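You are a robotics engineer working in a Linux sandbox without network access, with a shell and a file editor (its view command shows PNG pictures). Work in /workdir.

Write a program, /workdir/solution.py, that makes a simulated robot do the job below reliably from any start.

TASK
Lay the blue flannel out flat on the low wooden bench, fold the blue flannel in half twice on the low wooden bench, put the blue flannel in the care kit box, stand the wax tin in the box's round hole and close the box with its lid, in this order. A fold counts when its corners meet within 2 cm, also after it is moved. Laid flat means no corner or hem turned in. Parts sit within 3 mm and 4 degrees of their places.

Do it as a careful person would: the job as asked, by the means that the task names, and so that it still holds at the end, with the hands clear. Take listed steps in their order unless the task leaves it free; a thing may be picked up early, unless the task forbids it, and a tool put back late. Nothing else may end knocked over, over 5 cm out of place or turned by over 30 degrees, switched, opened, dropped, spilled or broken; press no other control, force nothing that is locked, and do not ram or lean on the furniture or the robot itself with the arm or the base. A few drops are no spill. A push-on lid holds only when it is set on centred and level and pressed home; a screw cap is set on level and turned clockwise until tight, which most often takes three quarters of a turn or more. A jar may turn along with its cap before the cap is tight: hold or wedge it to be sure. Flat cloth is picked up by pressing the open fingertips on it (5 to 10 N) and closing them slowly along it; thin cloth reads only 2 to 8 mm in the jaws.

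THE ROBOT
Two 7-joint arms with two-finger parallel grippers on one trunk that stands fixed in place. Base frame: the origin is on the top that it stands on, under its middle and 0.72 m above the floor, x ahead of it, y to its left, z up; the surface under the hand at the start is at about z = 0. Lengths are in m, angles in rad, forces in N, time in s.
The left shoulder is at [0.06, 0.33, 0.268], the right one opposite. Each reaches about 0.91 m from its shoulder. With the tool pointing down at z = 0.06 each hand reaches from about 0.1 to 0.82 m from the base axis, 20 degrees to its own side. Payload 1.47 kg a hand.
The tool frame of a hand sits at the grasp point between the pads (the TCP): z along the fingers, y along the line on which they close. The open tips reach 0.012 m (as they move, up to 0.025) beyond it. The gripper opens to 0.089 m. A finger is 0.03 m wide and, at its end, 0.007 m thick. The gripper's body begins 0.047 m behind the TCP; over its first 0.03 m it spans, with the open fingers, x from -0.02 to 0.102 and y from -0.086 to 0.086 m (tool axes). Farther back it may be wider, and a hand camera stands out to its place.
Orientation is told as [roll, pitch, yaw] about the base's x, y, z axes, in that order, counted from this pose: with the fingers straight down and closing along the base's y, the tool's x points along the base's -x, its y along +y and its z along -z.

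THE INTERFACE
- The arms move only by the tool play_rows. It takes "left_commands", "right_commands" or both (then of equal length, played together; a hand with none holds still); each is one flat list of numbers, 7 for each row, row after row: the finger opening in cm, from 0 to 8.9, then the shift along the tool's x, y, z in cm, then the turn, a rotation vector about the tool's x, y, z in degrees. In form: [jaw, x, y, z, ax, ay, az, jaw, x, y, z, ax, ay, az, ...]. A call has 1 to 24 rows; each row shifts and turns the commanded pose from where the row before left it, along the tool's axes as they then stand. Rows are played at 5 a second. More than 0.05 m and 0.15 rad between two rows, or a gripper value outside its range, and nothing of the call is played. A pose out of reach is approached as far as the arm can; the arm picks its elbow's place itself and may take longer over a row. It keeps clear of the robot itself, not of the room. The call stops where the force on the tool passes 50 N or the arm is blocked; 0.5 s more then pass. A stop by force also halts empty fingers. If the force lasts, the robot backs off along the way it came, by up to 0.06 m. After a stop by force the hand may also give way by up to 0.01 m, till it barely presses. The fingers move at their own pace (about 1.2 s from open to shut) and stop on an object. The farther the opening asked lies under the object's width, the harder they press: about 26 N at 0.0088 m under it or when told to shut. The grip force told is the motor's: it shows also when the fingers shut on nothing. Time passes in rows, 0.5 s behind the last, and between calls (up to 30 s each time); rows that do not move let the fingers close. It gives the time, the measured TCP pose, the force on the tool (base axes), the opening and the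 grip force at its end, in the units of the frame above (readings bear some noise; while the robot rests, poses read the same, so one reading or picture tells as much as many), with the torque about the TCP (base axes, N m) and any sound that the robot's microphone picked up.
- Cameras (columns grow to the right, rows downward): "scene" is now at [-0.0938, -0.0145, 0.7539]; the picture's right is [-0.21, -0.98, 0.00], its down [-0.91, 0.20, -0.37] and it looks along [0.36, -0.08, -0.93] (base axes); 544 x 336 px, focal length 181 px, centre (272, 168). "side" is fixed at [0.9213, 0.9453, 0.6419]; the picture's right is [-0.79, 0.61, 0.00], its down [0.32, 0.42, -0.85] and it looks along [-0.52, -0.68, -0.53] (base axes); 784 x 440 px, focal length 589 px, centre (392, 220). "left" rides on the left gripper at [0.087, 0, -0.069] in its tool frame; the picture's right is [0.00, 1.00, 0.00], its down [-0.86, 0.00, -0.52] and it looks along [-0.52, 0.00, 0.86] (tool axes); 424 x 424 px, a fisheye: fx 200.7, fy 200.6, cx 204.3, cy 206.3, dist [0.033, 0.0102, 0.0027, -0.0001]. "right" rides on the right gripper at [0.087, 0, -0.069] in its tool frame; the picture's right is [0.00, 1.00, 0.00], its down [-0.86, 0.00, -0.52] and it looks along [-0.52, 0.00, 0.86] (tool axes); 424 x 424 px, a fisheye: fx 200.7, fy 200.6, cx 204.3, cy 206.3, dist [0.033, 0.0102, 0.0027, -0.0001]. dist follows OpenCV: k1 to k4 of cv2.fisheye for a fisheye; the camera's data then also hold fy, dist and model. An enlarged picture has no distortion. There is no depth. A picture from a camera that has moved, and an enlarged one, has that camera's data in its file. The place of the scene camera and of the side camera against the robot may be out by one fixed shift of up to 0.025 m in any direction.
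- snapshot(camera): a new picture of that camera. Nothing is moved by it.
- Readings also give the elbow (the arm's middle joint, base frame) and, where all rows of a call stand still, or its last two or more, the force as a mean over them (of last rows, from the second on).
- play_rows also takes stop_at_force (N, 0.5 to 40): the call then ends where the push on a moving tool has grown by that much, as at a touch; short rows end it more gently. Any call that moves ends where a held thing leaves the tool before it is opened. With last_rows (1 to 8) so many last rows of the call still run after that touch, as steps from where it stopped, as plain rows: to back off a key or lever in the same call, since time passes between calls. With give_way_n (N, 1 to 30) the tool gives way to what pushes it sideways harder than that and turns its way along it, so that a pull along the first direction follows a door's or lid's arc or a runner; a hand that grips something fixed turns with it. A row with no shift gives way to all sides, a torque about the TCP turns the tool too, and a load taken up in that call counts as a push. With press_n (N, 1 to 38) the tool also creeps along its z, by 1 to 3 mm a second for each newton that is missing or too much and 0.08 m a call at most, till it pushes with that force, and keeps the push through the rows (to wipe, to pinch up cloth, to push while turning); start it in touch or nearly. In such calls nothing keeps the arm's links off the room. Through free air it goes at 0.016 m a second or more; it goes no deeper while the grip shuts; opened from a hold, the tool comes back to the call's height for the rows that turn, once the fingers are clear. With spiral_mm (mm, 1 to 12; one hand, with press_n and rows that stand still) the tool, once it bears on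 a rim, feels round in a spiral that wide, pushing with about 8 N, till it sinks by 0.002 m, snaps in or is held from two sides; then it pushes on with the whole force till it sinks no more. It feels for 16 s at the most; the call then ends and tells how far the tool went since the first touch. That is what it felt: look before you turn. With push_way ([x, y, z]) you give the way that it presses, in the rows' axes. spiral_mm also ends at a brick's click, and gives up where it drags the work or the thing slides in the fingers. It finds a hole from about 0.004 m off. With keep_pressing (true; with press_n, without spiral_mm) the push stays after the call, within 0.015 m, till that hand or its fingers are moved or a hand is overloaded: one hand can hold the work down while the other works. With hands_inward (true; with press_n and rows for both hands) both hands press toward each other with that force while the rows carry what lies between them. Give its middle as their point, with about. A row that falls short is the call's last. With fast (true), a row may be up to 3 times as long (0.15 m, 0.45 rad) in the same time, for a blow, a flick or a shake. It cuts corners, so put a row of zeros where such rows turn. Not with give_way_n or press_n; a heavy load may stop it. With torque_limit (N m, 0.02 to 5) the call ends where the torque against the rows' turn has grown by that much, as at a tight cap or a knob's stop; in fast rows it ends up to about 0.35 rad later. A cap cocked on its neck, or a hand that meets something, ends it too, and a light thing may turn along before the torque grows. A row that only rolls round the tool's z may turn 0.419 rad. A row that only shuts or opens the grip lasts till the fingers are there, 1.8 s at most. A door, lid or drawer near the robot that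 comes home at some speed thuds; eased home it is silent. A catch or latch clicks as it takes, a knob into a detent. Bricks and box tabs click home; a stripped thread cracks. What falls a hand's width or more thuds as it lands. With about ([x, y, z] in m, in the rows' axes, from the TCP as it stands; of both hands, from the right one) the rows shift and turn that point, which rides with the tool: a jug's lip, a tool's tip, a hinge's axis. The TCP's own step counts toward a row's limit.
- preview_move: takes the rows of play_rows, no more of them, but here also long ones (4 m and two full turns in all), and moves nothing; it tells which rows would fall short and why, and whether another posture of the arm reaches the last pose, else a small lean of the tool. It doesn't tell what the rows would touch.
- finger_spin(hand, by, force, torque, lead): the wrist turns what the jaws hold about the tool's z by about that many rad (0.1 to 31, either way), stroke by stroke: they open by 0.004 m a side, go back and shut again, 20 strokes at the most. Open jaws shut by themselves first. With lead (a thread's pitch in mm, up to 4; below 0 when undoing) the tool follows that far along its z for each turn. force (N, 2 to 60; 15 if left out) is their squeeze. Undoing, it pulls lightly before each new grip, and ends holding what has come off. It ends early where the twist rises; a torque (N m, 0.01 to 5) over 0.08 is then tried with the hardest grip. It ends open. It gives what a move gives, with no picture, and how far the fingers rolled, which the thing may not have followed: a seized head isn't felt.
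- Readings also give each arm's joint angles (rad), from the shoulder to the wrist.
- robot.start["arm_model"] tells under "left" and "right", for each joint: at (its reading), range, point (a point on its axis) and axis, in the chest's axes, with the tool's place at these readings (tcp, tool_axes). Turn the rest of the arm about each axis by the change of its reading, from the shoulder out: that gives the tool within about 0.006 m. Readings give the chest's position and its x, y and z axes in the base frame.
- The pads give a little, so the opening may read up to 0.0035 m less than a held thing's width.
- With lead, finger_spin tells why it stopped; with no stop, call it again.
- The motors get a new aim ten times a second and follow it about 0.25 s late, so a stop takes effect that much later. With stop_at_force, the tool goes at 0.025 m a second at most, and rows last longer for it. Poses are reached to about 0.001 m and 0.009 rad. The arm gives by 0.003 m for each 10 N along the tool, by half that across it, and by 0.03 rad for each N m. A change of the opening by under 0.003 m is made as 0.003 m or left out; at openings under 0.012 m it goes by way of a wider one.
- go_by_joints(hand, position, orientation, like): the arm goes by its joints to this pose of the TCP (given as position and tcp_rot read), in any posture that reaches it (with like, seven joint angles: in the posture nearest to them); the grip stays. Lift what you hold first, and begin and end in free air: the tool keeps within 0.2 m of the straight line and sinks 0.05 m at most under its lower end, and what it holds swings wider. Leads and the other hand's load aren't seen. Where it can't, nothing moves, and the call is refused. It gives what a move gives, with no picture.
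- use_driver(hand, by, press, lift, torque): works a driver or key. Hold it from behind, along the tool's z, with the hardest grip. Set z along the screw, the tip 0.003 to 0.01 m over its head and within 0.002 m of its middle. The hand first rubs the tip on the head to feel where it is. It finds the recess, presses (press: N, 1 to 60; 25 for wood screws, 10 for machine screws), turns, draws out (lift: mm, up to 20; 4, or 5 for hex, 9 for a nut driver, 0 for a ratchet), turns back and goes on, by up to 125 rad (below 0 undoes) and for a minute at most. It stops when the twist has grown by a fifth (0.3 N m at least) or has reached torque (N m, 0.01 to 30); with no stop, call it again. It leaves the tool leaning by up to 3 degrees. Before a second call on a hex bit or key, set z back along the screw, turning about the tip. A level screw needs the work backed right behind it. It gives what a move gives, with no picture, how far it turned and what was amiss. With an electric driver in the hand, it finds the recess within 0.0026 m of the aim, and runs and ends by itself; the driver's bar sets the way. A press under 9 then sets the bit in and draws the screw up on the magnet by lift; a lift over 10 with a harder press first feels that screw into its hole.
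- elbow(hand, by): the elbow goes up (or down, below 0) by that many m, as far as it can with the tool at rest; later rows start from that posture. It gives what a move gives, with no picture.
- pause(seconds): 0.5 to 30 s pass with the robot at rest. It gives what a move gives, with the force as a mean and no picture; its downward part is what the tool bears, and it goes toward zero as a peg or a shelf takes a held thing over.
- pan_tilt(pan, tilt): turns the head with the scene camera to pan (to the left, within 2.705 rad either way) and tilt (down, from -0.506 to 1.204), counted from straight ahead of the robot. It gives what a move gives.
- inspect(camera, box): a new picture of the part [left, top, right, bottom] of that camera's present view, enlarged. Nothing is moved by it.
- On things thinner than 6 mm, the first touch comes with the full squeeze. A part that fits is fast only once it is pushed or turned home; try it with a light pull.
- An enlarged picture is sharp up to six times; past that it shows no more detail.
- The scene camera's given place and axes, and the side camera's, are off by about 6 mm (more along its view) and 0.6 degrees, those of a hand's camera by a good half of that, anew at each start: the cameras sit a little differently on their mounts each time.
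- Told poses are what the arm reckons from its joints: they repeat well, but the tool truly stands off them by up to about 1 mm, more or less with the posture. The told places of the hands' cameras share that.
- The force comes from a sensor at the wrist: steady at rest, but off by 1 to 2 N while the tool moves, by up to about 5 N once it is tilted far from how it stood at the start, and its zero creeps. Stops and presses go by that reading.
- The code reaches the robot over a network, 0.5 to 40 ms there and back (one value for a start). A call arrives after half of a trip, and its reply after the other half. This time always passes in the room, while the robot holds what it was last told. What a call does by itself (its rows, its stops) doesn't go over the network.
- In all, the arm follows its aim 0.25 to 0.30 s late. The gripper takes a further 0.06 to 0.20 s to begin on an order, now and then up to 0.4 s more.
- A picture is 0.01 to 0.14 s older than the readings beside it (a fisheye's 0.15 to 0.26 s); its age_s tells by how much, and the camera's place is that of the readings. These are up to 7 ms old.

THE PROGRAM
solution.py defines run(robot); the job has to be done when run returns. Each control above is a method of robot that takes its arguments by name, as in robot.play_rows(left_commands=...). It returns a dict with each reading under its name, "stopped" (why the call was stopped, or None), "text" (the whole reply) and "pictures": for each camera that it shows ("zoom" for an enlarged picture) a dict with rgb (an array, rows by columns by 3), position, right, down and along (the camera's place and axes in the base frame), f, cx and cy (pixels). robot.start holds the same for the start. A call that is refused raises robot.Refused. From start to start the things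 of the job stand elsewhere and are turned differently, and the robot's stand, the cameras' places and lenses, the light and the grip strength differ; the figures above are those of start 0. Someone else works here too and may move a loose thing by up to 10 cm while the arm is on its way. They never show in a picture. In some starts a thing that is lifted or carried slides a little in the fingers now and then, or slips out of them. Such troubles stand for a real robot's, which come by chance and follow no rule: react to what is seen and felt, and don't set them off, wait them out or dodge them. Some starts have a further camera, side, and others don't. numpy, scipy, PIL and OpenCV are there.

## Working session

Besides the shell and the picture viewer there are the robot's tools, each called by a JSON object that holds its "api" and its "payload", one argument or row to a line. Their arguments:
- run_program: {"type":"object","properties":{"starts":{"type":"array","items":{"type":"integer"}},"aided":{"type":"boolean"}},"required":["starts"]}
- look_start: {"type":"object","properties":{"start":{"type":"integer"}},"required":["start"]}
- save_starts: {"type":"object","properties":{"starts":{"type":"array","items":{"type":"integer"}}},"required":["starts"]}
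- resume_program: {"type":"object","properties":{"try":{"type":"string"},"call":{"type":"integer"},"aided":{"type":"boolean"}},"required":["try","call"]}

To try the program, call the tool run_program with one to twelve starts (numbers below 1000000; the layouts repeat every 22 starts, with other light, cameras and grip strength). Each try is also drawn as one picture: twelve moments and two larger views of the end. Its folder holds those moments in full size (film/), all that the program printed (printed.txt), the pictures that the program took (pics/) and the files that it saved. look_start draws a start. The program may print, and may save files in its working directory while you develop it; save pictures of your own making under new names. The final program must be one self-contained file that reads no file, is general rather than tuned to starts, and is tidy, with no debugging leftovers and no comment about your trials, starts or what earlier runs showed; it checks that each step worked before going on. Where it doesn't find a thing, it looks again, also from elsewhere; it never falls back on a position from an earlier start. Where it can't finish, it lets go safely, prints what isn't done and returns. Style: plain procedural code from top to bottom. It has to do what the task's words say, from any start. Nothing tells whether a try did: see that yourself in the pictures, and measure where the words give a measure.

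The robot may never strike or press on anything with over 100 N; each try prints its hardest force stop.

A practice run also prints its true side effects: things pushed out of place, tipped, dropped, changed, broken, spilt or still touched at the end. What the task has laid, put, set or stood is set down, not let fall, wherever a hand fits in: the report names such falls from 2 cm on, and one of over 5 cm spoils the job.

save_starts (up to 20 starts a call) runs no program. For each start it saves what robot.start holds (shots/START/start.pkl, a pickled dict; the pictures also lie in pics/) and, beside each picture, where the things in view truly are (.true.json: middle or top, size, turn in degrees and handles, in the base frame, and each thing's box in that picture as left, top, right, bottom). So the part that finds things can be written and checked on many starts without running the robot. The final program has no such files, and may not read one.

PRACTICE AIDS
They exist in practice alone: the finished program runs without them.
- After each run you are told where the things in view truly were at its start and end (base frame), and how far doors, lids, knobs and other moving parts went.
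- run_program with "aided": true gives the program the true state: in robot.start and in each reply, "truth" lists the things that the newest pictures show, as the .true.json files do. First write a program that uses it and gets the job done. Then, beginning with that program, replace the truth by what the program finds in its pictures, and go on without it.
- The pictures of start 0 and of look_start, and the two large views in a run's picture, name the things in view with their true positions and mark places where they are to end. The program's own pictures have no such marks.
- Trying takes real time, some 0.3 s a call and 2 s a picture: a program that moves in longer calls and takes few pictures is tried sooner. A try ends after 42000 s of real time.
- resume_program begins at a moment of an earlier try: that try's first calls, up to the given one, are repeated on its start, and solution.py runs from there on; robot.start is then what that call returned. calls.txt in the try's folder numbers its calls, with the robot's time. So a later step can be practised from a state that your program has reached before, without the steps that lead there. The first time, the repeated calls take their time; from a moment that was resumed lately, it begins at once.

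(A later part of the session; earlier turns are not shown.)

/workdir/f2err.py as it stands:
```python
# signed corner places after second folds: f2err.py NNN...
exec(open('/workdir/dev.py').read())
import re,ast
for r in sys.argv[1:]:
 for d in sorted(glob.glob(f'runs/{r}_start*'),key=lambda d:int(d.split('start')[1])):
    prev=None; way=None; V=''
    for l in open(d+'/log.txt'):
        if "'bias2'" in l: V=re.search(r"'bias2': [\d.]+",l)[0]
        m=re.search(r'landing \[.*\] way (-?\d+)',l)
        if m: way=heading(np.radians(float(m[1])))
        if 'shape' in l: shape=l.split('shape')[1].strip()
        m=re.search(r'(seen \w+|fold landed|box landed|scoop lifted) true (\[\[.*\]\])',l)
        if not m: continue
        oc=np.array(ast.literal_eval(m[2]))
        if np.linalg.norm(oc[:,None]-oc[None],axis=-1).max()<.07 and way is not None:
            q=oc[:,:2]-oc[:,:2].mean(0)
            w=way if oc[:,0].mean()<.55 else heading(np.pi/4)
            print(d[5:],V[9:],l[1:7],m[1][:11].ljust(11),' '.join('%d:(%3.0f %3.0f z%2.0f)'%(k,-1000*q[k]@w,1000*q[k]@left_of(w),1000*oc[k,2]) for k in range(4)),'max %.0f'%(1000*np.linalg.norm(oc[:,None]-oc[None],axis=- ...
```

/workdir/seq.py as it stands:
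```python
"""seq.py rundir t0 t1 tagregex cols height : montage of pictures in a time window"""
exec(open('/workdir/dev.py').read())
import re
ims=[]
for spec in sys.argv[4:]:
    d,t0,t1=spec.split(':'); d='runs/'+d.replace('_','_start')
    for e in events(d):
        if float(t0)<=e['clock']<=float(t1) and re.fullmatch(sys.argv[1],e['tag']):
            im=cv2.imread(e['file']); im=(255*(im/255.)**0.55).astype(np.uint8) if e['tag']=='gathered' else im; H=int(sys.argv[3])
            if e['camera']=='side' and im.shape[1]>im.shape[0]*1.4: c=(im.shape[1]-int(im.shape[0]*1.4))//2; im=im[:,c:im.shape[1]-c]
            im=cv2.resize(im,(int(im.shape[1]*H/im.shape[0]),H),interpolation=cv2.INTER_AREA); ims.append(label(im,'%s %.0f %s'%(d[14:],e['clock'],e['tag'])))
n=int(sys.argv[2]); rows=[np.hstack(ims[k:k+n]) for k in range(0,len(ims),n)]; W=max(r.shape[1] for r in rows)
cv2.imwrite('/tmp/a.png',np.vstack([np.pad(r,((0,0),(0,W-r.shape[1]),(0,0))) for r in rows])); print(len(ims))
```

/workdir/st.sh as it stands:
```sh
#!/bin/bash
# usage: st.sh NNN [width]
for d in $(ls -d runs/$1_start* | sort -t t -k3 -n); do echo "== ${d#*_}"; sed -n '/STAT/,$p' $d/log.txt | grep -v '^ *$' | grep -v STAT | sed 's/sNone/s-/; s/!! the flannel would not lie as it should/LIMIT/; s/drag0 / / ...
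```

{"api": "run_program", "payload": {
  "starts": [12,13,14,15,16,17,18,19,20,21,4,5],
  "aided": true
}}

```text
start 12: the program ran to its end; ended at 428 s after 263 calls; force stops 1, the hardest at 50 N; side effects: none; picture: runs/038_start12/film.png
truly, at the start (base frame, m): blue flannel middle [0.47, 0.024, 0.017], its own corners [[0.439, -0.069, 0.006], [0.533, -0.004, 0.002], [0.523, 0.118, 0.016], [0.35, -0.02, 0.002]], 34% lying open; low wooden bench top [0.332, 0.134, 0.0], turned 45.0 degrees; care kit box inside top [0.746, 0.194, 0.005], turned 45.0 degrees; red wax tin middle [0.159, -0.041, 0.016], turned 52.0 degrees; maple box lid middle [0.28, -0.231, 0.018], turned -58.0 degrees; care kit box middle [0.721, 0.219, 0.022], turned 45.0 degrees
truly, at the end (base frame, m): blue flannel middle [0.328, 0.153, 0.004], its own corners [[0.317, 0.347, 0.004], [0.164, 0.195, 0.003], [0.334, -0.008, 0.001], [0.531, 0.152, 0.001]], 83% lying open; low wooden bench top [0.332, 0.134, 0.0], turned 45.0 degrees; care kit box inside top [0.746, 0.194, 0.005], turned 45.0 degrees; red wax tin middle [0.159, -0.041, 0.016], turned 52.0 degrees; maple box lid middle [0.28, -0.231, 0.018], turned -58.0 degrees
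k 0
real 3640

start 13: the program ran to its end; ended at 401 s after 259 calls; force stops 0; side effects: none; picture: runs/038_start13/film.png
truly, at the start (base frame, m): blue flannel middle [0.359, 0.099, 0.017], its own corners [[0.329, 0.005, 0.008], [0.42, 0.082, 0.002], [0.388, 0.195, 0.003], [0.251, 0.062, 0.002]], 28% lying open; low wooden bench top [0.297, 0.17, 0.0], turned 45.0 degrees; care kit box inside top [0.711, 0.23, 0.005], turned 45.0 degrees; red wax tin middle [0.126, -0.011, 0.016], turned 74.0 degrees; maple box lid middle [0.22, -0.223, 0.018], turned 43.0 degrees
truly, at the end (base frame, m): blue flannel middle [0.699, 0.224, 0.009], its own corners [[0.597, 0.216, 0.007], [0.597, 0.219, 0.007], [0.602, 0.233, 0.006], [0.607, 0.226, 0.013]], 27% lying open; low wooden bench top [0.297, 0.17, 0.0], turned 45.0 degrees; care kit box inside top [0.71, 0.23, 0.005], turned 45.0 degrees; red wax tin middle [0.616, 0.325, 0.021], turned 33.0 degrees; maple box lid middle [0.686, 0.255, 0.056], turned 45.0 degrees; care kit box middle [0.685, 0.254, 0.022], turned 45.0 degrees
k 1
real 3013

start 14: the program ran to its end; ended at 456 s after 308 calls; force stops 0; side effects: none; picture: runs/038_start14/film.png
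truly, at the start (base frame, m): blue flannel middle [0.415, 0.028, 0.018], its own corners [[0.378, -0.056, 0.002], [0.477, 0.006, 0.002], [0.456, 0.149, 0.001], [0.29, -0.001, 0.003]], 34% lying open; low wooden bench top [0.297, 0.17, 0.0], turned 45.0 degrees; care kit box inside top [0.711, 0.23, 0.005], turned 45.0 degrees; red wax tin middle [0.133, -0.009, 0.016], turned 32.0 degrees; maple box lid middle [0.234, -0.159, 0.018], turned 126.0 degrees; care kit box middle [0.686, 0.254, 0.022], turned 45.0 degrees
truly, at the end (base frame, m): blue flannel middle [0.419, 0.102, 0.01], its own corners [[0.467, 0.152, 0.001], [0.441, -0.005, 0.001], [0.255, 0.06, 0.001], [0.519, 0.14, 0.015]], 42% lying open; low wooden bench top [0.297, 0.17, 0.0], turned 45.0 degrees; care kit box inside top [0.711, 0.23, 0.005], turned 45.0 degrees; red wax tin middle [0.133, -0.009, 0.016], turned 32.0 degrees; maple box lid middle [0.234, -0.159, 0.018], turned 126.0 degrees; care kit box middle [0.686, 0.254, 0.022], turned 45.0 degrees
k 2
real 4188

start 15: the program ran to its end; ended at 418 s after 282 calls; force stops 0; side effects: none; picture: runs/038_start15/film.png
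truly, at the start (base frame, m): blue flannel middle [0.386, 0.048, 0.017], its own corners [[0.338, -0.012, 0.004], [0.444, 0.015, 0.002], [0.451, 0.122, 0.014], [0.267, 0.028, 0.005]], 29% lying open; low wooden bench top [0.297, 0.17, 0.0], turned 45.0 degrees; care kit box inside top [0.711, 0.23, 0.005], turned 45.0 degrees; red wax tin middle [0.126, -0.04, 0.016], turned 70.0 degrees; maple box lid middle [0.284, -0.179, 0.018], turned 112.0 degrees
truly, at the end (base frame, m): blue flannel middle [0.378, 0.236, 0.012], its own corners [[0.381, 0.162, 0.003], [0.491, 0.119, 0.001], [0.419, 0.225, 0.001], [0.323, 0.352, 0.001]], 35% lying open; low wooden bench top [0.297, 0.17, 0.0], turned 45.0 degrees; care kit box inside top [0.711, 0.23, 0.005], turned 45.0 degrees; red wax tin middle [0.126, -0.04, 0.016], turned 70.0 degrees; maple box lid middle [0.284, -0.179, 0.018], turned 112.0 degrees; care kit box middle [0.686, 0.254, 0.022], turned 45.0 degrees
k 3
real 4024

start 16: the program ran to its end; ended at 405 s after 282 calls; force stops 0; side effects: none; picture: runs/038_start16/film.png
truly, at the start (base frame, m): blue flannel middle [0.466, 0.123, 0.018], its own corners [[0.442, 0.03, 0.017], [0.528, 0.11, 0.002], [0.445, 0.237, 0.001], [0.373, 0.084, 0.002]], 25% lying open; low wooden bench top [0.297, 0.17, 0.0], turned 45.0 degrees; care kit box inside top [0.711, 0.23, 0.005], turned 45.0 degrees; red wax tin middle [0.122, -0.017, 0.016], turned 72.0 degrees; maple box lid middle [0.218, -0.18, 0.018], turned 143.0 degrees
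truly, at the end (base frame, m): blue flannel middle [0.317, 0.216, 0.009], its own corners [[0.262, 0.207, 0.001], [0.182, 0.124, 0.001], [0.364, 0.269, 0.001], [0.502, 0.238, 0.015]], 40% lying open; low wooden bench top [0.297, 0.17, 0.0], turned 45.0 degrees; care kit box inside top [0.711, 0.23, 0.005], turned 45.0 degrees; red wax tin middle [0.122, -0.017, 0.016], turned 72.0 degrees; maple box lid middle [0.218, -0.18, 0.018], turned 143.0 degrees; care kit box middle [0.686, 0.254, 0.022], turned 45.0 degrees
k 4
real 3843

start 17: the program ran to its end; ended at 415 s after 279 calls; force stops 0; side effects: none; picture: runs/038_start17/film.png
truly, at the start (base frame, m): blue flannel middle [0.455, 0.062, 0.017], its own corners [[0.452, -0.009, 0.001], [0.529, 0.059, 0.002], [0.454, 0.166, 0.004], [0.364, 0.005, 0.003]], 30% lying open; low wooden bench top [0.297, 0.17, 0.0], turned 45.0 degrees; care kit box inside top [0.711, 0.23, 0.005], turned 45.0 degrees; red wax tin middle [0.112, -0.021, 0.016], turned 51.0 degrees; maple box lid middle [0.25, -0.18, 0.018], turned 116.0 degrees
truly, at the end (base frame, m): blue flannel middle [0.341, 0.238, 0.009], its own corners [[0.204, 0.197, 0.001], [0.431, 0.333, 0.003], [0.447, 0.345, 0.004], [0.236, 0.196, 0.015]], 34% lying open; low wooden bench top [0.297, 0.17, 0.0], turned 45.0 degrees; care kit box inside top [0.711, 0.23, 0.005], turned 45.0 degrees; red wax tin middle [0.112, -0.021, 0.016], turned 51.0 degrees; maple box lid middle [0.25, -0.18, 0.018], turned 116.0 degrees; care kit box middle [0.686, 0.254, 0.022], turned 45.0 degrees
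k 5
real 4040

start 18: the program ran to its end; ended at 508 s after 324 calls; force stops 0; side effects: none; picture: runs/038_start18/film.png
truly, at the start (base frame, m): blue flannel middle [0.408, 0.036, 0.02], its own corners [[0.391, -0.051, 0.009], [0.468, 0.023, 0.003], [0.429, 0.147, 0.001], [0.32, -0.008, 0.003]], 30% lying open; low wooden bench top [0.297, 0.17, 0.0], turned 45.0 degrees; care kit box inside top [0.711, 0.23, 0.005], turned 45.0 degrees; red wax tin middle [0.12, -0.018, 0.016], turned 53.0 degrees; maple box lid middle [0.208, -0.213, 0.018], turned -135.0 degrees
truly, at the end (base frame, m): blue flannel middle [0.337, 0.229, 0.005], its own corners [[0.198, 0.304, 0.001], [0.448, 0.287, 0.001], [0.483, 0.289, 0.001], [0.228, 0.283, 0.003]], 47% lying open; low wooden bench top [0.297, 0.17, 0.0], turned 45.0 degrees; care kit box inside top [0.711, 0.23, 0.005], turned 45.0 degrees; red wax tin middle [0.12, -0.018, 0.016], turned 53.0 degrees; maple box lid middle [0.208, -0.213, 0.018], turned -135.0 degrees; care kit box middle [0.686, 0.254, 0.022], turned 45.0 degrees
k 6
real 4912

start 19: the program ran to its end; ended at 440 s after 288 calls; force stops 0; side effects: none; picture: runs/038_start19/film.png
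truly, at the start (base frame, m): blue flannel middle [0.397, 0.089, 0.02], its own corners [[0.34, 0.014, 0.004], [0.447, 0.05, 0.002], [0.472, 0.181, 0.001], [0.303, 0.084, 0.003]], 30% lying open; low wooden bench top [0.297, 0.17, 0.0], turned 45.0 degrees; care kit box inside top [0.711, 0.23, 0.005], turned 45.0 degrees; red wax tin middle [0.146, -0.015, 0.016], turned 47.0 degrees; maple box lid middle [0.211, -0.225, 0.018], turned 46.0 degrees
truly, at the end (base frame, m): blue flannel middle [0.715, 0.238, 0.009], its own corners [[0.615, 0.235, 0.009], [0.617, 0.234, 0.008], [0.614, 0.24, 0.007], [0.627, 0.236, 0.024]], 25% lying open; low wooden bench top [0.297, 0.17, 0.0], turned 45.0 degrees; care kit box inside top [0.711, 0.23, 0.005], turned 45.0 degrees; red wax tin middle [0.616, 0.325, 0.021], turned -26.0 degrees; maple box lid middle [0.685, 0.255, 0.056], turned 45.0 degrees; care kit box middle [0.686, 0.255, 0.022], turned 45.0 degrees
k 7
real 3114

start 20: the program ran to its end; ended at 492 s after 319 calls; force stops 0; side effects: none; picture: runs/038_start20/film.png
truly, at the start (base frame, m): blue flannel middle [0.401, -0.029, 0.021], its own corners [[0.386, -0.108, 0.004], [0.452, -0.028, 0.002], [0.402, 0.101, 0.001], [0.32, -0.087, 0.003]], 32% lying open; low wooden bench top [0.297, 0.099, 0.0], turned 45.0 degrees; care kit box inside top [0.711, 0.159, 0.005], turned 45.0 degrees; red wax tin middle [0.13, -0.08, 0.016], turned 69.0 degrees; maple box lid middle [0.244, -0.212, 0.018], turned -50.0 degrees; care kit box middle [0.686, 0.184, 0.022], turned 45.0 degrees
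truly, at the end (base frame, m): blue flannel middle [0.714, 0.152, 0.01], its own corners [[0.709, 0.05, 0.02], [0.724, 0.065, 0.013], [0.715, 0.053, 0.009], [0.703, 0.055, 0.014]], 27% lying open; low wooden bench top [0.297, 0.099, 0.0], turned 45.0 degrees; care kit box inside top [0.711, 0.159, 0.005], turned 45.0 degrees; red wax tin middle [0.13, -0.08, 0.016], turned 69.0 degrees; maple box lid middle [0.244, -0.212, 0.018], turned -50.0 degrees
k 8
real 3708

start 21: the program ran to its end; ended at 496 s after 308 calls; force stops 0; side effects: none; picture: runs/038_start21/film.png
truly, at the start (base frame, m): blue flannel middle [0.394, 0.021, 0.018], its own corners [[0.355, -0.051, 0.008], [0.46, -0.01, 0.002], [0.412, 0.144, 0.001], [0.301, -0.01, 0.003]], 28% lying open; low wooden bench top [0.297, 0.17, 0.0], turned 45.0 degrees; care kit box inside top [0.711, 0.23, 0.005], turned 45.0 degrees; red wax tin middle [0.124, -0.025, 0.016], turned 36.0 degrees; maple box lid middle [0.22, -0.213, 0.018], turned -141.0 degrees
truly, at the end (base frame, m): blue flannel middle [0.43, 0.029, 0.004], its own corners [[0.346, 0.086, 0.002], [0.347, 0.08, 0.001], [0.355, 0.085, 0.001], [0.344, 0.082, 0.003]], 26% lying open; low wooden bench top [0.297, 0.17, 0.0], turned 45.0 degrees; care kit box inside top [0.711, 0.23, 0.005], turned 45.0 degrees; red wax tin middle [0.124, -0.025, 0.016], turned 36.0 degrees; maple box lid middle [0.22, -0.213, 0.018], turned -141.0 degrees; care kit box middle [0.686, 0.254, 0.022], turned 45.0 degrees
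k 9
real 3885

start 4: the program ran to its end; ended at 470 s after 288 calls; force stops 0; side effects: none; picture: runs/038_start4/film.png
truly, at the start (base frame, m): blue flannel middle [0.422, 0.048, 0.018], its own corners [[0.391, -0.03, 0.001], [0.489, 0.018, 0.002], [0.463, 0.152, 0.001], [0.304, 0.021, 0.003]], 30% lying open; low wooden bench top [0.297, 0.17, 0.0], turned 45.0 degrees; care kit box inside top [0.711, 0.23, 0.005], turned 45.0 degrees; red wax tin middle [0.112, -0.02, 0.016], turned 52.0 degrees; maple box lid middle [0.215, -0.185, 0.018], turned 138.0 degrees
truly, at the end (base frame, m): blue flannel middle [0.714, 0.244, 0.01], its own corners [[0.619, 0.255, 0.008], [0.612, 0.228, 0.008], [0.616, 0.253, 0.006], [0.621, 0.251, 0.012]], 26% lying open; low wooden bench top [0.297, 0.17, 0.0], turned 45.0 degrees; care kit box inside top [0.709, 0.232, 0.005], turned 45.0 degrees; red wax tin middle [0.614, 0.328, 0.021], turned 21.0 degrees; maple box lid middle [0.685, 0.258, 0.056], turned -135.0 degrees; care kit box middle [0.685, 0.257, 0.022], turned 45.0 degrees
k 10
real 3630

start 5: the program ran to its end; ended at 442 s after 267 calls; force stops 0; side effects: none; picture: runs/038_start5/film.png
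truly, at the start (base frame, m): blue flannel middle [0.444, -0.025, 0.018], its own corners [[0.41, -0.104, 0.007], [0.509, -0.055, 0.002], [0.454, 0.104, 0.001], [0.348, -0.061, 0.003]], 28% lying open; low wooden bench top [0.262, 0.134, 0.0], turned 45.0 degrees; care kit box inside top [0.675, 0.194, 0.005], turned 45.0 degrees; red wax tin middle [0.093, -0.043, 0.016], turned 56.0 degrees; maple box lid middle [0.226, -0.195, 0.018], turned -42.0 degrees; care kit box middle [0.651, 0.219, 0.022], turned 45.0 degrees
truly, at the end (base frame, m): blue flannel middle [0.417, 0.049, 0.002], its own corners [[0.538, -0.059, 0.009], [0.423, 0.214, 0.003], [0.423, 0.21, 0.001], [0.535, -0.065, 0.007]], 52% lying open; low wooden bench top [0.262, 0.134, 0.0], turned 45.0 degrees; care kit box inside top [0.676, 0.195, 0.005], turned 45.0 degrees; red wax tin middle [0.093, -0.043, 0.016], turned 56.0 degrees; maple box lid middle [0.226, -0.195, 0.018], turned -42.0 degrees; care kit box middle [0.651, 0.219, 0.022], turned 45.0 degrees
k 11
real 3509
```

```bash
cd /workdir; ./st.sh 038 210
```

```text
== start4
 28s s- a0.30 [101 109] o0.30 z57: (l2* r3) l2.3 r2.9 span275 
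 92s s- a0.97 D13/16 [266 282 286 294] o0.97 z15: hem276 lx:39/rx:39 
 112s s- a1.00 D6/7 [278 292 293 294] o0.99 z12: hem301 lx:25/rx:25 
 133s s- a1.00 D8/8 [288 292 294 294] o0.99 z8: hem286 lx:33/rx:33 
 154s s0 a1.00 D13/12 [292 293 295 296] o0.99 z8: diag 13 in45 pull8.3 
 174s s0 a1.00 D-5/-4 [294 295 296 297] o0.99 z6: way-55 turn-7 tip0.35 l2.3/r2.9 sym-130,-131,131,131 l2.3/r2.9 
 220s s1 a0.52 [3 5] o0.51 z8: hem l way13 turn-22 tip0.55 
   g70 l12.5/r7.5 sym117,-126,-122,120 
   g80 l4.9/r6.4 sym106,-121,-118,109 l4.9/r6.4 
 293s s2 a0.27 [31] o0.26 z27: l6.7 l6.4 l6.7 
 328s s2 a0.26 [28] o0.26 z34: @334
 l51.9 held x0.4 z-13.0 s0.74/0.95 touch0.2 top36.2 tin off2.4 @376
 lid z11.1 t0.9 l0.0 !! the fingers missed lid z10.9 t0.5 l24.1 held x1.7 z-1.0 a-0.2 s0.94 touch2.8 spiral-3.0 lid z48.6 t0.3 top47.7 pressed47.7 @468
== start5
 29s s- a0.28 [ 76 111] o0.28 z54: (l2* r3) l2.9 r2.9 span264 
 100s s- a0.95 D24/19 [276 278 289 289] o0.95 z16: hem277 lx:39/rx:39 
 123s s- a0.98 D3/12 [271 288 290 296] o0.97 z15: hem298 lx:26/rx:26 
 145s s- a0.97 D-4/4 [261 292 292 294] o0.97 z15: hem277 lx:39/rx:39 
 165s s- a0.98 D-8/1 [274 288 295 296] o0.97 z16: hem296 l1:5/r0:28 
 185s s- a0.98 D-8/0 [276 290 295 296] o0.98 z19: hem279 l2:38/r1:5 
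 206s s- a0.97 D-13/-1 [268 291 295 297] o0.97 z15: (l1* r0) l2.9 r2.9 span275 
 276s s- a0.97 D11/7 [274 286 291 294] o0.96 z15: hem274 lx:41/rx:34 
 297s s- a0.96 D24/8 [268 284 289 294] o0.96 z15: hem284 lx:35/rx:35 
 317s s- a0.97 D30/18 [260 293 295 296] o0.97 z15: hem274 l2:7/rx:41 
 340s s- a0.97 D29/18 [267 289 295 295] o0.96 z15: hem286 lx:34/rx:34 
 360s s0 a1.00 D11/10 [286 294 297 298] o0.99 z10: diag 13 in45 pull8.5 
 380s s0 a0.97 D-10/-11 [287 291 293 296] o0.98 z9: diag 20 in45 pull5.1 
 401s s0 a0.98 D-6/-7 [289 290 296 296] o0.99 z9: way-157 turn67 tip0.35 l2.9/r2.9 sym-130,-131,128,129 l2.9/r2.9 LIMIT
== start12
 31s s- a0.34 [102 114] o0.34 z51: (l2 r3*) r2.9 l2.0 span250 
 104s s0 a0.99 D18/17 [284 286 289 290] o0.97 z13: hem289 lx:32/rx:32 
 127s s0 a0.99 D21/20 [286 291 292 295] o0.98 z8: hem288 lx:32/r0:21 
 148s s0 a1.00 D14/13 [291 293 294 296] o0.99 z8: diag 13 in45 pull7.5 
 172s s0 a1.02 D0/-1 [295 295 296 297] o1.00 z7: way-60 turn-7 tip0.35 l2.9/r2.9 sym-131,-132,129,130 l2.9/r2.9 
 211s s1 a0.53 [2 3] o0.51 z11: hem l way8 turn-22 tip0.55 
   g70 l4.0/r3.6 sym121,-119,-120,115 l4.0/r3.6 
 260s s- a0.28 [28] o0.27 z28: shake l2.3 
 286s s- a0.47 [ 73 103] o0.46 z28: (lx* rx) l4.3 r3.2 span280 
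 342s s- a0.67 [ 45 193 237 239] o0.64 z20: (l0* r1) l2.9 r3.6 span238 
 404s s- a0.84 [234 254 257 283] o0.83 z31: hem252 lx:54/rx:14 LIMIT
== start13
 27s s- a0.29 [ 97 117] o0.28 z55: (l2* r3) l2.0 r3.2 span250 
 94s s- a0.86 [225 274 282 294] o0.85 z27: hem227 lx:69/rx:69 
 118s s0 a1.01 D17/15 [289 291 295 296] o1.00 z10: hem288 l3:0/rx:32 
 139s s0 a1.00 D15/13 [288 292 292 298] o0.99 z7: diag 13 in45 pull8.5 
 158s s0 a1.00 D-1/-2 [291 291 295 295] o0.98 z7: way-56 turn-15 tip0.35 l2.9/r2.9 sym-130,-129,130,129 l2.9/r2.9 
 197s s1 a0.52 [2 7] o0.51 z11: hem l way11 turn-22 tip0.55 
   g45 l4.4/r2.3 sym132,-133,-132,131 
   g70 l4.4/r6.0 sym117,-116,-116,115 l4.4/r3.2 
 267s s2 a0.27 [15] o0.26 z26: l2.3 l2.3 l2.0 
 302s s2 a0.27 [18] o0.27 z30: @307
 l50.8 held x1.4 z-13.0 s1.09/0.96 touch9.4 spiral0.3 top36.4 tin off0.2 @352
 lid z11.3 t0.5 l24.1 held x1.1 z0.3 a0.1 s0.96 touch-0.5 lid z49.0 t0.2 top47.3 pressed47.3 @398
== start14
 27s s- a0.34 [104 117] o0.34 z57: (l2* rx)drag214 l2.3 (lx* r3) r2.3 span275 
 100s s- a0.97 D16/12 [275 281 290 291] o0.95 z15: hem279 lx:38/rx:38 
 121s s- a0.99 D2/6 [274 291 292 296] o0.98 z18: hem289 l3:0/r0:32 
 141s s- a0.99 D9/7 [280 288 291 296] o0.98 z10: hem280 lx:37/rx:37 
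 161s s0 a1.00 D6/4 [288 290 295 297] o1.00 z9: diag 13 in45 pull6.7 
 180s s0 a0.98 D-7/-9 [285 288 293 293] o0.97 z10: way-48 turn0 tip0.35 l2.3/r2.7 sym-127,-128,128,131 l2.3/r2.7 
 221s s1 a0.52 [2 5] o0.51 z11: hem l way5 turn-38 tip0.55 
   g70 l12.5/r3.4 sym119,-123,-118,120 
   g80 l4.9/r10.6 sym108,-126,-118,107 l4.9/r9.9 
 299s s- a0.29 [28] o0.28 z21: shake l4.6 
 329s s- a0.25 [47 57] o0.25 z54: (lx* r2)drag59 l3.0 (lx* r2) r2.3 span220 
 402s s- a0.37 [ 61 113] o0.36 z42: (lx rx*)drag155 r11.8 !! no second corner can be taken LIMIT
== start15
 30s s- a0.29 [ 81 108] o0.29 z58: (l2* rx)drag216 l3.2 (lx* r3) r2.8 span250 
 108s s- a0.60 [112 212 223 255] o0.59 z43: (lx r0*)drag68 r2.8 (lx rx*) l3.7 span238 
 181s s- a0.72 [152 214 217 251] o0.66 z57: shake l8.7 
 214s s- a0.30 [63 67] o0.29 z48: (lx r1*)drag161 r6.4 !! no second corner can be taken 
 300s s- a0.29 [63 67] o0.29 z48: (lx* rx)drag209 l3.2 (lx* r1) r3.7 span285 
 393s s- a0.32 [118 121 136 195] o0.32 z32: shake l3.9 LIMIT
== start16
 28s s- a0.25 [ 89 118] o0.25 z54: (l2* r3)drag47 l9.3 (l2* r3) r10.5 slip (l2 r3*) l3.9 span264 
 141s s- a0.40 [71 93] o0.41 z31: (l2* r3) l7.5 r8.1 span275 
 210s s- a0.41 [ 73 145 206 254] o0.41 z27: shake l8.1 
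 237s s- a0.38 [ 90 104] o0.37 z40: !! no corner can be taken 
 267s s- a0.38 [ 90 104] o0.37 z40: !! no corner can be taken 
 297s s- a0.38 [ 90 104] o0.37 z40: shake l0.0 !! the fingers caught nothing 
 340s s- a0.39 [ 88 106] o0.38 z35: (lx* rx) l3.3 r3.3 span238 LIMIT
== start17
 26s s- a0.31 [ 89 103] o0.30 z50: (l2* r3)drag31 l2.3 r6.3 span238 
 86s s- a0.87 [237 258 263 293] o0.85 z26: hem242 lx:60/rx:60 
 108s s0 a1.01 D34/18 [275 281 290 296] o0.98 z28: refused hem289 l2:32/r3:26 
 133s s0 a1.02 D13/4 [290 292 295 296] o1.00 z12: diag 13 in45 pull6.8 
 153s s0 a1.01 D2/-6 [291 292 295 296] o1.00 z12: way-47 turn0 tip0.35 l4.3/r2.6 sym-132,-129,125,129 l2.6/r2.6 
 192s s- a0.52 [ 5 16] o0.50 z18: (l2* r3) l5.0 r2.3 span275 
 258s s- a0.47 [ 10 134 137 168] o0.46 z39: shake l3.3 
 291s s- a0.36 [18 87] o0.36 z31: (lx rx*)drag92 r3.3 (lx rx*) l4.0 span285 
 363s s- a0.34 [13 36] o0.33 z24: (lx* r0) l4.0 r2.6 span220 LIMIT
== start18
 30s s- a0.30 [ 83 107] o0.30 z64: (l2* r3) l2.5 r4.0 span238 
 90s s- a0.91 D29/32 [256 269 281 290] o0.90 z18: hem257 lx:51/rx:51 
 112s s- a0.99 D26/30 [276 289 291 296] o0.97 z12: hem291 lx:30/rx:30 
 134s s0 a1.00 D13/14 [292 292 294 295] o0.99 z9: diag 13 in45 pull8.2 
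 154s s0 a1.01 D3/3 [294 294 295 297] o1.00 z8: way-58 turn-15 tip0.35 l2.8/r2.8 sym-131,-132,129,129 l2.8/r2.8 
 192s s1 a0.52 [5 6] o0.51 z10: hem l way10 turn-22 tip0.55 
   g70 l4.7/r3.7 sym121,-120,-119,114 l4.7/r3.1 
 249s s- a0.30 [56] o0.29 z20: shake l0.0 !! the fingers caught nothing 
 296s s- a0.29 [54] o0.29 z20: (lx* rx)drag116 l8.7 !! no second corner can be taken 
 360s s- a0.31 [66] o0.30 z20: (lx* r0)drag78 l2.5 (lx* rx) r0.0 (lx* rx) r1.2 (lx* rx) r4.0 span220 LIMIT
== start19
 30s s- a0.29 [ 79 113] o0.30 z62: (l2* r3) l2.7 r2.7 span270 
 99s s- a0.97 D22/14 [273 285 287 288] o0.95 z16: hem277 lx:39/rx:39 
 121s s- a1.00 D13/7 [279 286 290 295] o0.99 z12: hem292 l3:0/r0:30 
 142s s- a1.00 D18/11 [281 285 291 296] o0.98 z12: hem283 lx:35/rx:35 
 164s s0 a1.00 D22/13 [287 289 290 297] o0.98 z12: diag 13 in45 pull8.8 
 183s s0 a1.01 D6/-2 [289 292 294 297] o1.00 z12: way-54 turn-7 tip0.35 l2.7/r2.7 sym-131,-131,131,127 l2.7/r2.7 
 222s s1 a0.52 [ 5 14] o0.51 z13: hem l way13 turn-22 tip0.55 
   g45 l4.4/r3.2 sym131,-133,-132,124 l4.0/r3.2 
 274s s2 a0.27 [20] o0.27 z19: l8.0 l4.4 l4.4 
 308s s2 a0.26 [22] o0.25 z26: @314
 l51.7 !! stopped in row 7 (left hand): the held thing left the tool;  l50.8 held x2.1 z-13.0 s1.05/1.05 touch0.1 top36.5 tin off0.8 @393
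 lid z11.6 t0.6 l23.9 held x0.8 z0.5 a-0.2 s0.94 touch0.2 lid z49.1 t0.4 top47.4 pressed47.4 @438
== start20
 29s s- a0.32 [ 69 104] o0.32 z66: (l2* rx)drag216 l2.5 (lx* r3) r2.5 span258 
 106s s- a0.95 D28/18 [272 277 284 294] o0.95 z19: hem273 lx:41/rx:32 
 127s s0 a1.00 D21/9 [284 287 288 296] o0.98 z13: hem295 l1:5/r0:22 
 148s s- a1.00 D19/10 [284 288 289 296] o1.00 z13: hem290 lx:31/r1:0 
 171s s0 a1.00 D21/10 [285 289 291 294] o0.99 z14: diag 13 in45 pull8.8 
 193s s- a0.99 D2/-6 [285 288 292 296] o0.98 z13: hem294 lx:0/rx:29 
 213s s- a0.99 D5/-5 [284 290 290 298] o0.98 z13: hem290 lx:31/rx:31 
 236s s0 a1.00 D9/-0 [285 287 295 298] o0.99 z13: diag 13 in45 pull5.3 
 255s s- a1.00 D7/-1 [286 289 295 297] o1.00 z13: (l1* r0) l2.5 r2.5 span275 
 311s s- a0.99 D16/9 [285 285 287 297] o0.99 z13: hem284 lx:35/rx:35 
 332s s0 a1.00 D11/8 [289 295 296 298] o0.99 z9: hem286 lx:33/rx:33 
 353s s0 a1.01 D3/-0 [292 294 294 298] o1.00 z10: diag 13 in45 pull5.3 
 374s s0 a1.01 D-1/-5 [293 293 294 299] o1.00 z10: way-157 turn-23 tip0.35 l2.8/r2.8 sym131,-133,-130,127 l2.8/r2.8 
 418s s1 a0.52 [3 9] o0.52 z10: hem l way106 turn-7 tip0.55 
   g70 l3.9/r4.5 sym-117,-114,114,119 l3.9/r4.5 
 461s s2 a0.28 [16] o0.27 z21: l10.9 l10.1 l9.5 LIMIT
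== start21
 30s s- a0.28 [ 68 113] o0.28 z51: (l2* r3) l2.4 r6.5 span270 
 92s s- a0.96 D16/19 [273 281 285 292] o0.95 z16: hem276 lx:39/rx:39 
 113s s0 a1.00 D11/14 [289 290 292 294] o0.99 z12: hem290 l3:0/r0:31 
 134s s- a0.99 D13/12 [286 286 291 297] o0.98 z9: hem284 l3:0/r0:34 
 154s s0 a0.99 D11/12 [286 286 290 297] o0.99 z9: diag 13 in45 pull7.4 
 175s s0 a1.00 D1/2 [287 288 295 297] o0.99 z10: way-58 turn-7 tip0.35 l2.9/r3.2 sym-119,-129,127,136 l2.9/r2.9 
 214s s- a0.54 [16 35] o0.54 z15: (l2* r3) l2.4 r10.8 span270 
 284s s- a0.99 D-0/2 [275 291 293 294] o0.98 z12: hem275 lx:40/rx:40 
 305s s- a1.02 D5/7 [293 295 297 298] o1.00 z8: hem294 lx:29/rx:29 
 326s s- a1.02 D2/1 [295 296 297 297] o1.00 z6: hem294 lx:29/rx:29 
 347s s- a1.01 D5/5 [293 295 296 297] o1.00 z6: hem297 lx:27/rx:27 
 368s s0 a1.01 D5/6 [294 296 297 298] o1.00 z5: diag 13 in45 pull5.3 
 389s s0 a1.02 D-2/-1 [294 297 297 298] o1.00 z6: way-56 turn-15 tip0.35 l2.9/r2.9 sym-132,-131,130,131 l2.9/r2.9 
 428s s1 a0.52 [4 4] o0.51 z12: hem l way11 turn-22 tip0.55 
   g45 l3.2/r3.2 sym133,-131,-131,132 
   g70 l4.8/r4.3 sym111,-117,-118,107 l4.3/r4.3 LIMIT
```

```bash
cd /workdir; python3 f2err.py 038 | cut -c1-170
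```

```text
038_start4 0.0  282.4 fold landed 0:( -2   7 z 2) 1:( 14 -15 z 2) 2:(-11   4 z 1) 3:( -1   4 z 5) max 31 
038_start4 0.0  292.8 seen 2      0:( -1   7 z 1) 1:( 13 -16 z 2) 2:(-11   4 z 1) 3:( -2   5 z 5) max 31 518] rect 0.157 0.164 gap 0.0119
038_start4 0.0  316.9 scoop lifte 0:( -5   7 z 2) 1:( 17 -15 z 2) 2:( -8   3 z 1) 3:( -4   5 z 5) max 31 
038_start4 0.0  322.1 box landed  0:( -8   4 z 8) 1:( 17  -9 z 8) 2:( -4   6 z 6) 3:( -6  -1 z12) max 28 
038_start4 0.0  328.5 seen 2      0:( -7   5 z 8) 1:( 17 -10 z 8) 2:( -4   5 z 6) 3:( -5  -0 z12) max 28 632] rect 0.152 0.164 gap 0.0085
038_start12 0.0  250.4 fold landed 0:( 13 -10 z 1) 1:( -3  -2 z 2) 2:(-10   7 z 1) 3:( -0   4 z 2) max 28 
038_start12 0.0  260.5 seen None   0:( 13 -10 z 1) 1:( -2  -1 z 3) 2:(-10   7 z 1) 3:( -1   3 z 4) max 28 587] rect 0.160 0.165 gap 0.0158
038_start13 0.0  255.7 fold landed 0:(  4  -1 z 3) 1:(  2  -1 z 1) 2:( -9   6 z 1) 3:(  2  -3 z 7) max 15 
038_start13 0.0  267.4 seen 2      0:(  4  -0 z 3) 1:(  2  -2 z 1) 2:( -8   5 z 1) 3:(  2  -4 z 7) max 15 554] rect 0.155 0.156 gap 0.0076
038_start13 0.0  289.9 scoop lifte 0:(  5  -2 z 3) 1:(  3  -2 z 2) 2:( -7   5 z 1) 3:( -1  -2 z 7) max 14 
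038_start13 0.0  295.0 box landed  0:(  9  -3 z 7) 1:(  6   0 z 7) 2:( -8   5 z 6) 3:( -7  -3 z13) max 18 
038_start13 0.0  301.6 seen 2      0:(  8  -3 z 7) 1:(  6  -1 z 7) 2:( -8   6 z 6) 3:( -6  -3 z13) max 18 603] rect 0.151 0.161 gap 0.0071
038_start14 0.0  288.8 fold landed 0:( -2   2 z 3) 1:( 14  -8 z 2) 2:( -8   9 z 2) 3:( -3  -3 z 7) max 28 
038_start14 0.0  299.1 seen None   0:( -2   2 z 3) 1:( 13  -8 z 2) 2:( -8   9 z 2) 3:( -3  -3 z 8) max 28 672] rect 0.162 0.167 gap 0.0130
038_start18 0.0  239.6 fold landed 0:( 19 -23 z 1) 1:(-10  16 z11) 2:(-13  22 z 6) 3:(  4 -15 z 8) max 55 
038_start18 0.0  249.2 seen None   0:( 19 -23 z 1) 1:(-10  16 z11) 2:(-13  22 z 6) 3:(  4 -15 z 8) max 56 894] rect 0.163 0.189 gap 0.0036
038_start18 0.0  296.3 seen None   0:( 19 -22 z 1) 1:( -9  16 z11) 2:(-13  21 z 6) 3:(  3 -15 z 5) max 54 847] rect 0.161 0.186 gap 0.0016
038_start18 0.0  360.4 seen None   0:( 11 -33 z 3) 1:(  0  26 z10) 2:( -2  32 z 5) 3:(-10 -26 z 6) max 66 031] rect 0.168 0.203 gap 0.0014
038_start19 0.0  264.0 fold landed 0:(  6   2 z 3) 1:(  5  -3 z 1) 2:( -6   5 z 2) 3:( -4  -5 z19) max 20 
038_start19 0.0  273.8 seen 2      0:(  6   2 z 3) 1:(  5  -2 z 1) 2:( -7   5 z 2) 3:( -4  -4 z19) max 20 559] rect 0.156 0.157 gap 0.0055
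038_start19 0.0  297.1 scoop lifte 0:(  6   1 z 3) 1:(  4  -2 z 2) 2:( -6   6 z 2) 3:( -4  -4 z19) max 20 
038_start19 0.0  302.1 box landed  0:(  3   1 z10) 1:(  2  -0 z 8) 2:(  1   5 z 7) 3:( -6  -7 z24) max 22 
038_start19 0.0  308.4 seen 2      0:(  3   1 z 9) 1:(  2  -1 z 8) 2:(  0   6 z 7) 3:( -6  -6 z24) max 22 505] rect 0.152 0.154 gap 0.0050
038_start20 0.0  446.4 fold landed 0:(  5  -3 z 8) 1:( -3  -4 z 9) 2:( -5  -2 z 3) 3:(  4   9 z 7) max 16 
038_start20 0.0  461.4 seen 2      0:(  5  -3 z 8) 1:( -3  -4 z 9) 2:( -5  -2 z 3) 3:(  4   9 z 7) max 16 568] rect 0.155 0.158 gap 0.0019
038_start20 0.0  479.1 scoop lifte 0:(  7  -3 z10) 1:(-12  -5 z 6) 2:( -2  -3 z 4) 3:(  7  11 z 9) max 25 
038_start20 0.0  485.4 box landed  0:(  6  -1 z20) 1:(-14  -1 z13) 2:(  1  -4 z 9) 3:(  8   6 z14) max 23 
038_start21 0.0  487.3 fold landed 0:(  1   3 z 2) 1:(  2  -3 z 1) 2:( -7   0 z 1) 3:(  4  -0 z 2) max 11 
```

```bash
cd /workdir; python3 seq.py 'zoom|taut' 7 260 038_15:0:500 038_16:0:500 038_12:255:500 038_14:295:500 038_17:190:500
```

```text
36
```

View /tmp/a.png

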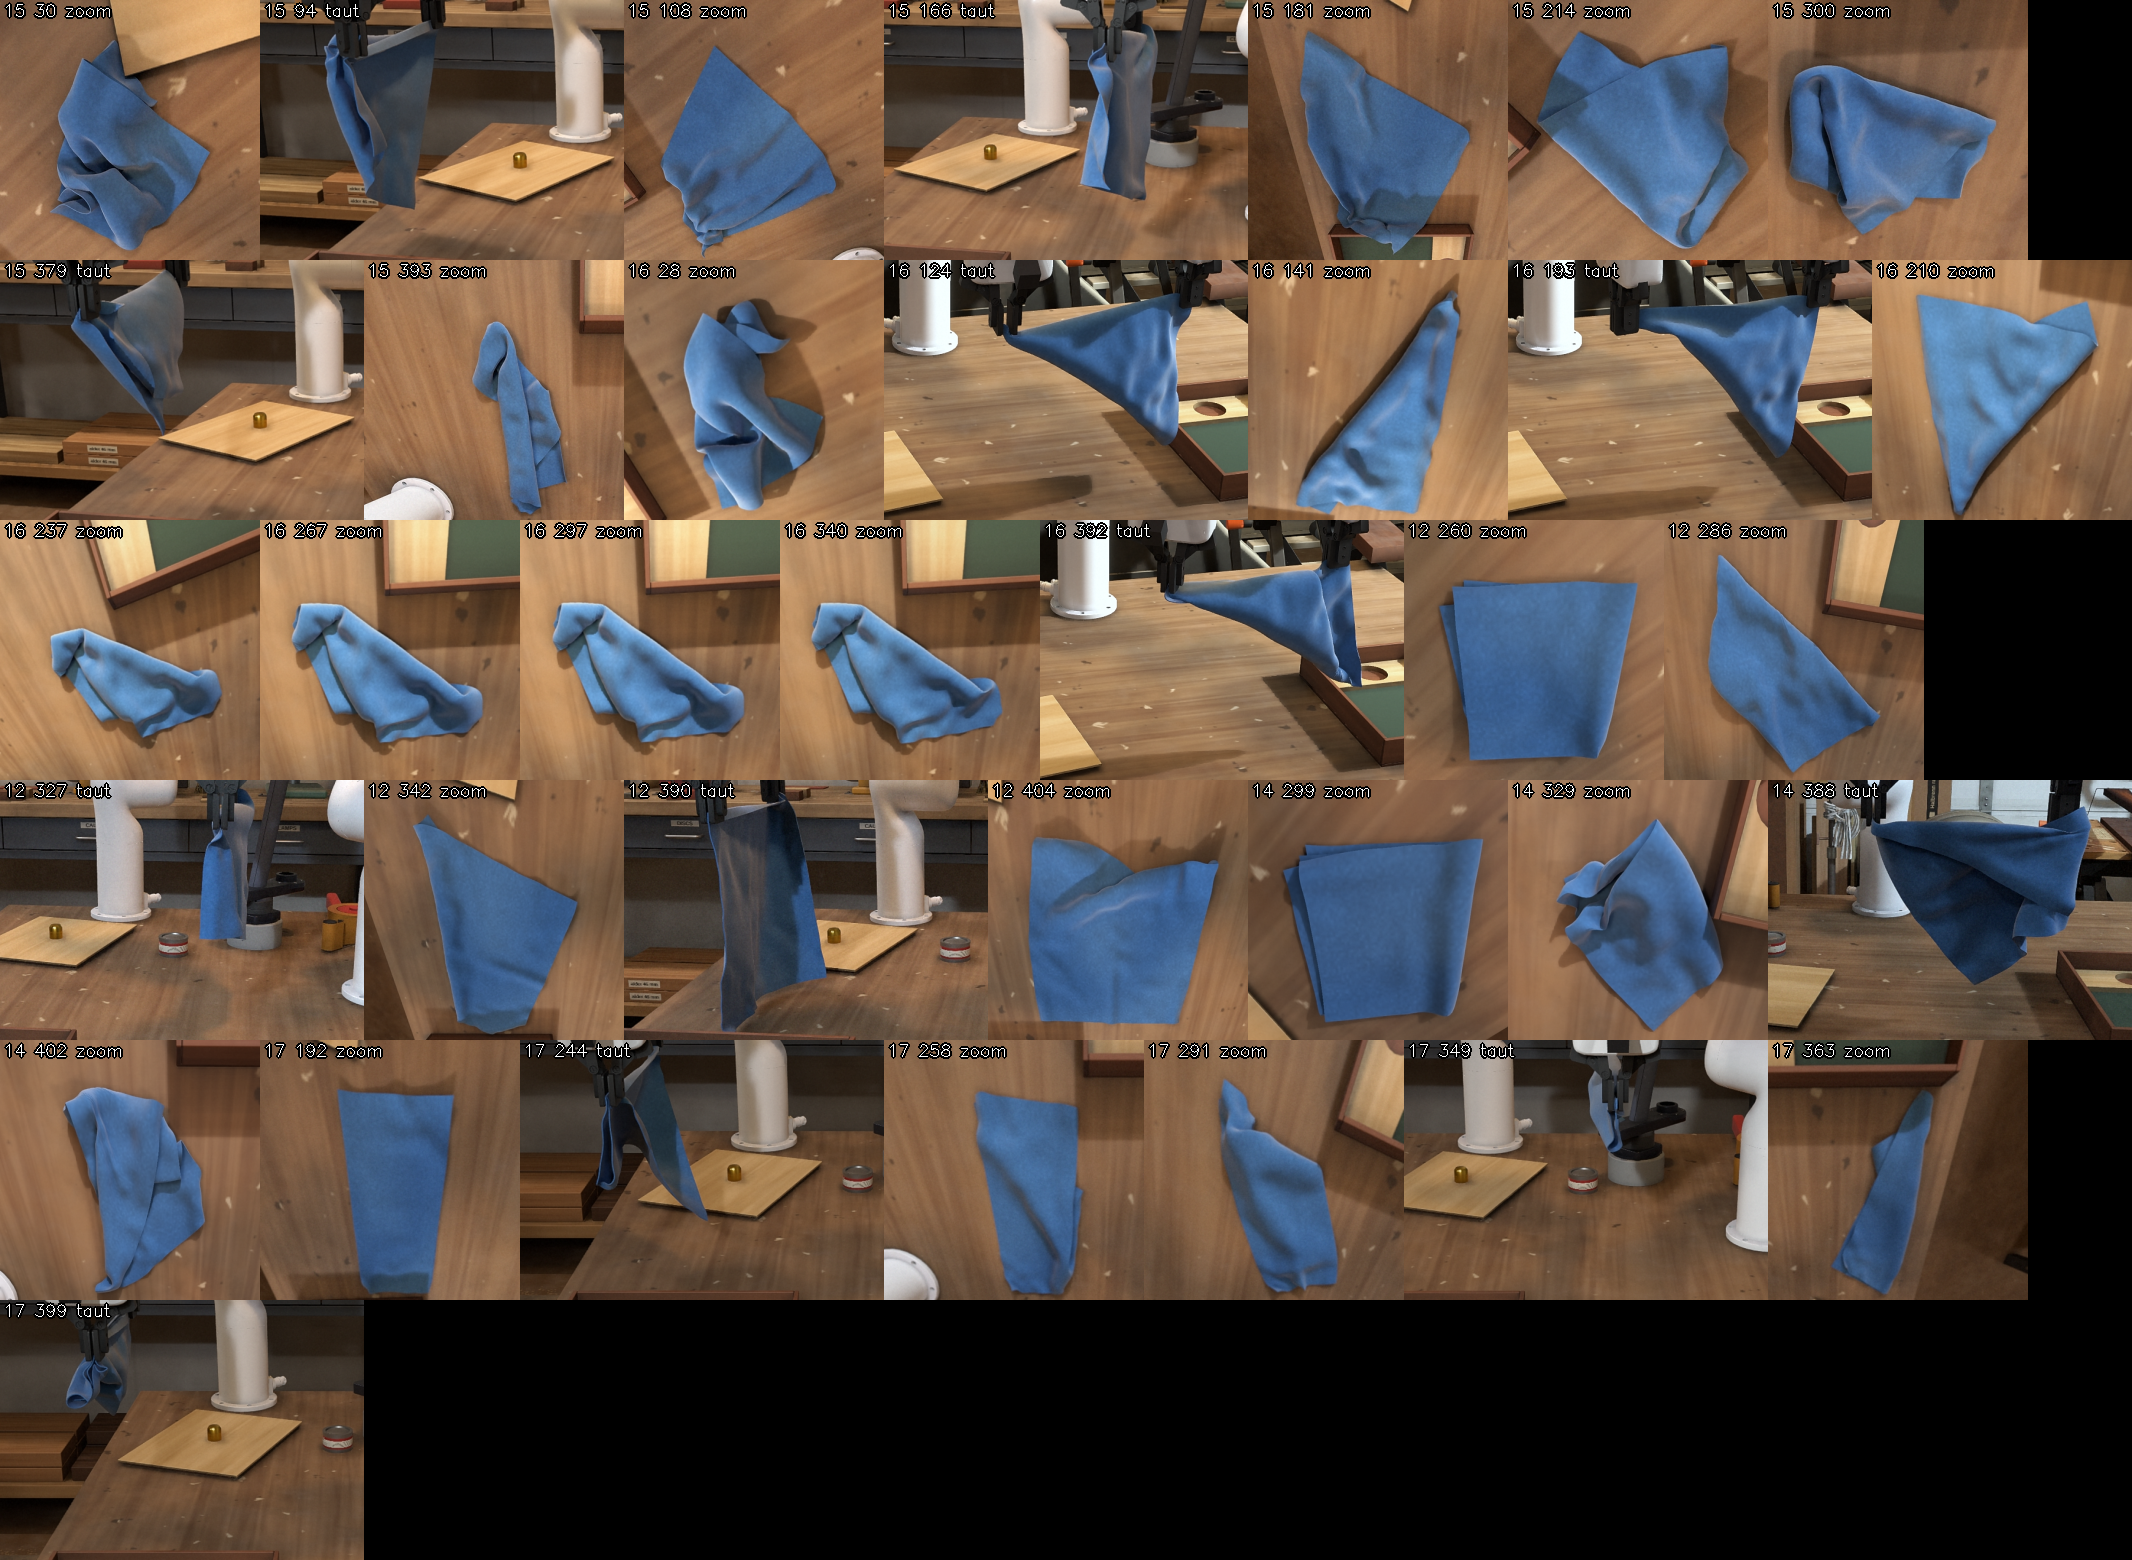

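```bash
cd /workdir; python3 seq.py 'zoom|taut|close' 5 400 038_15:0:182
```

```text
21
```

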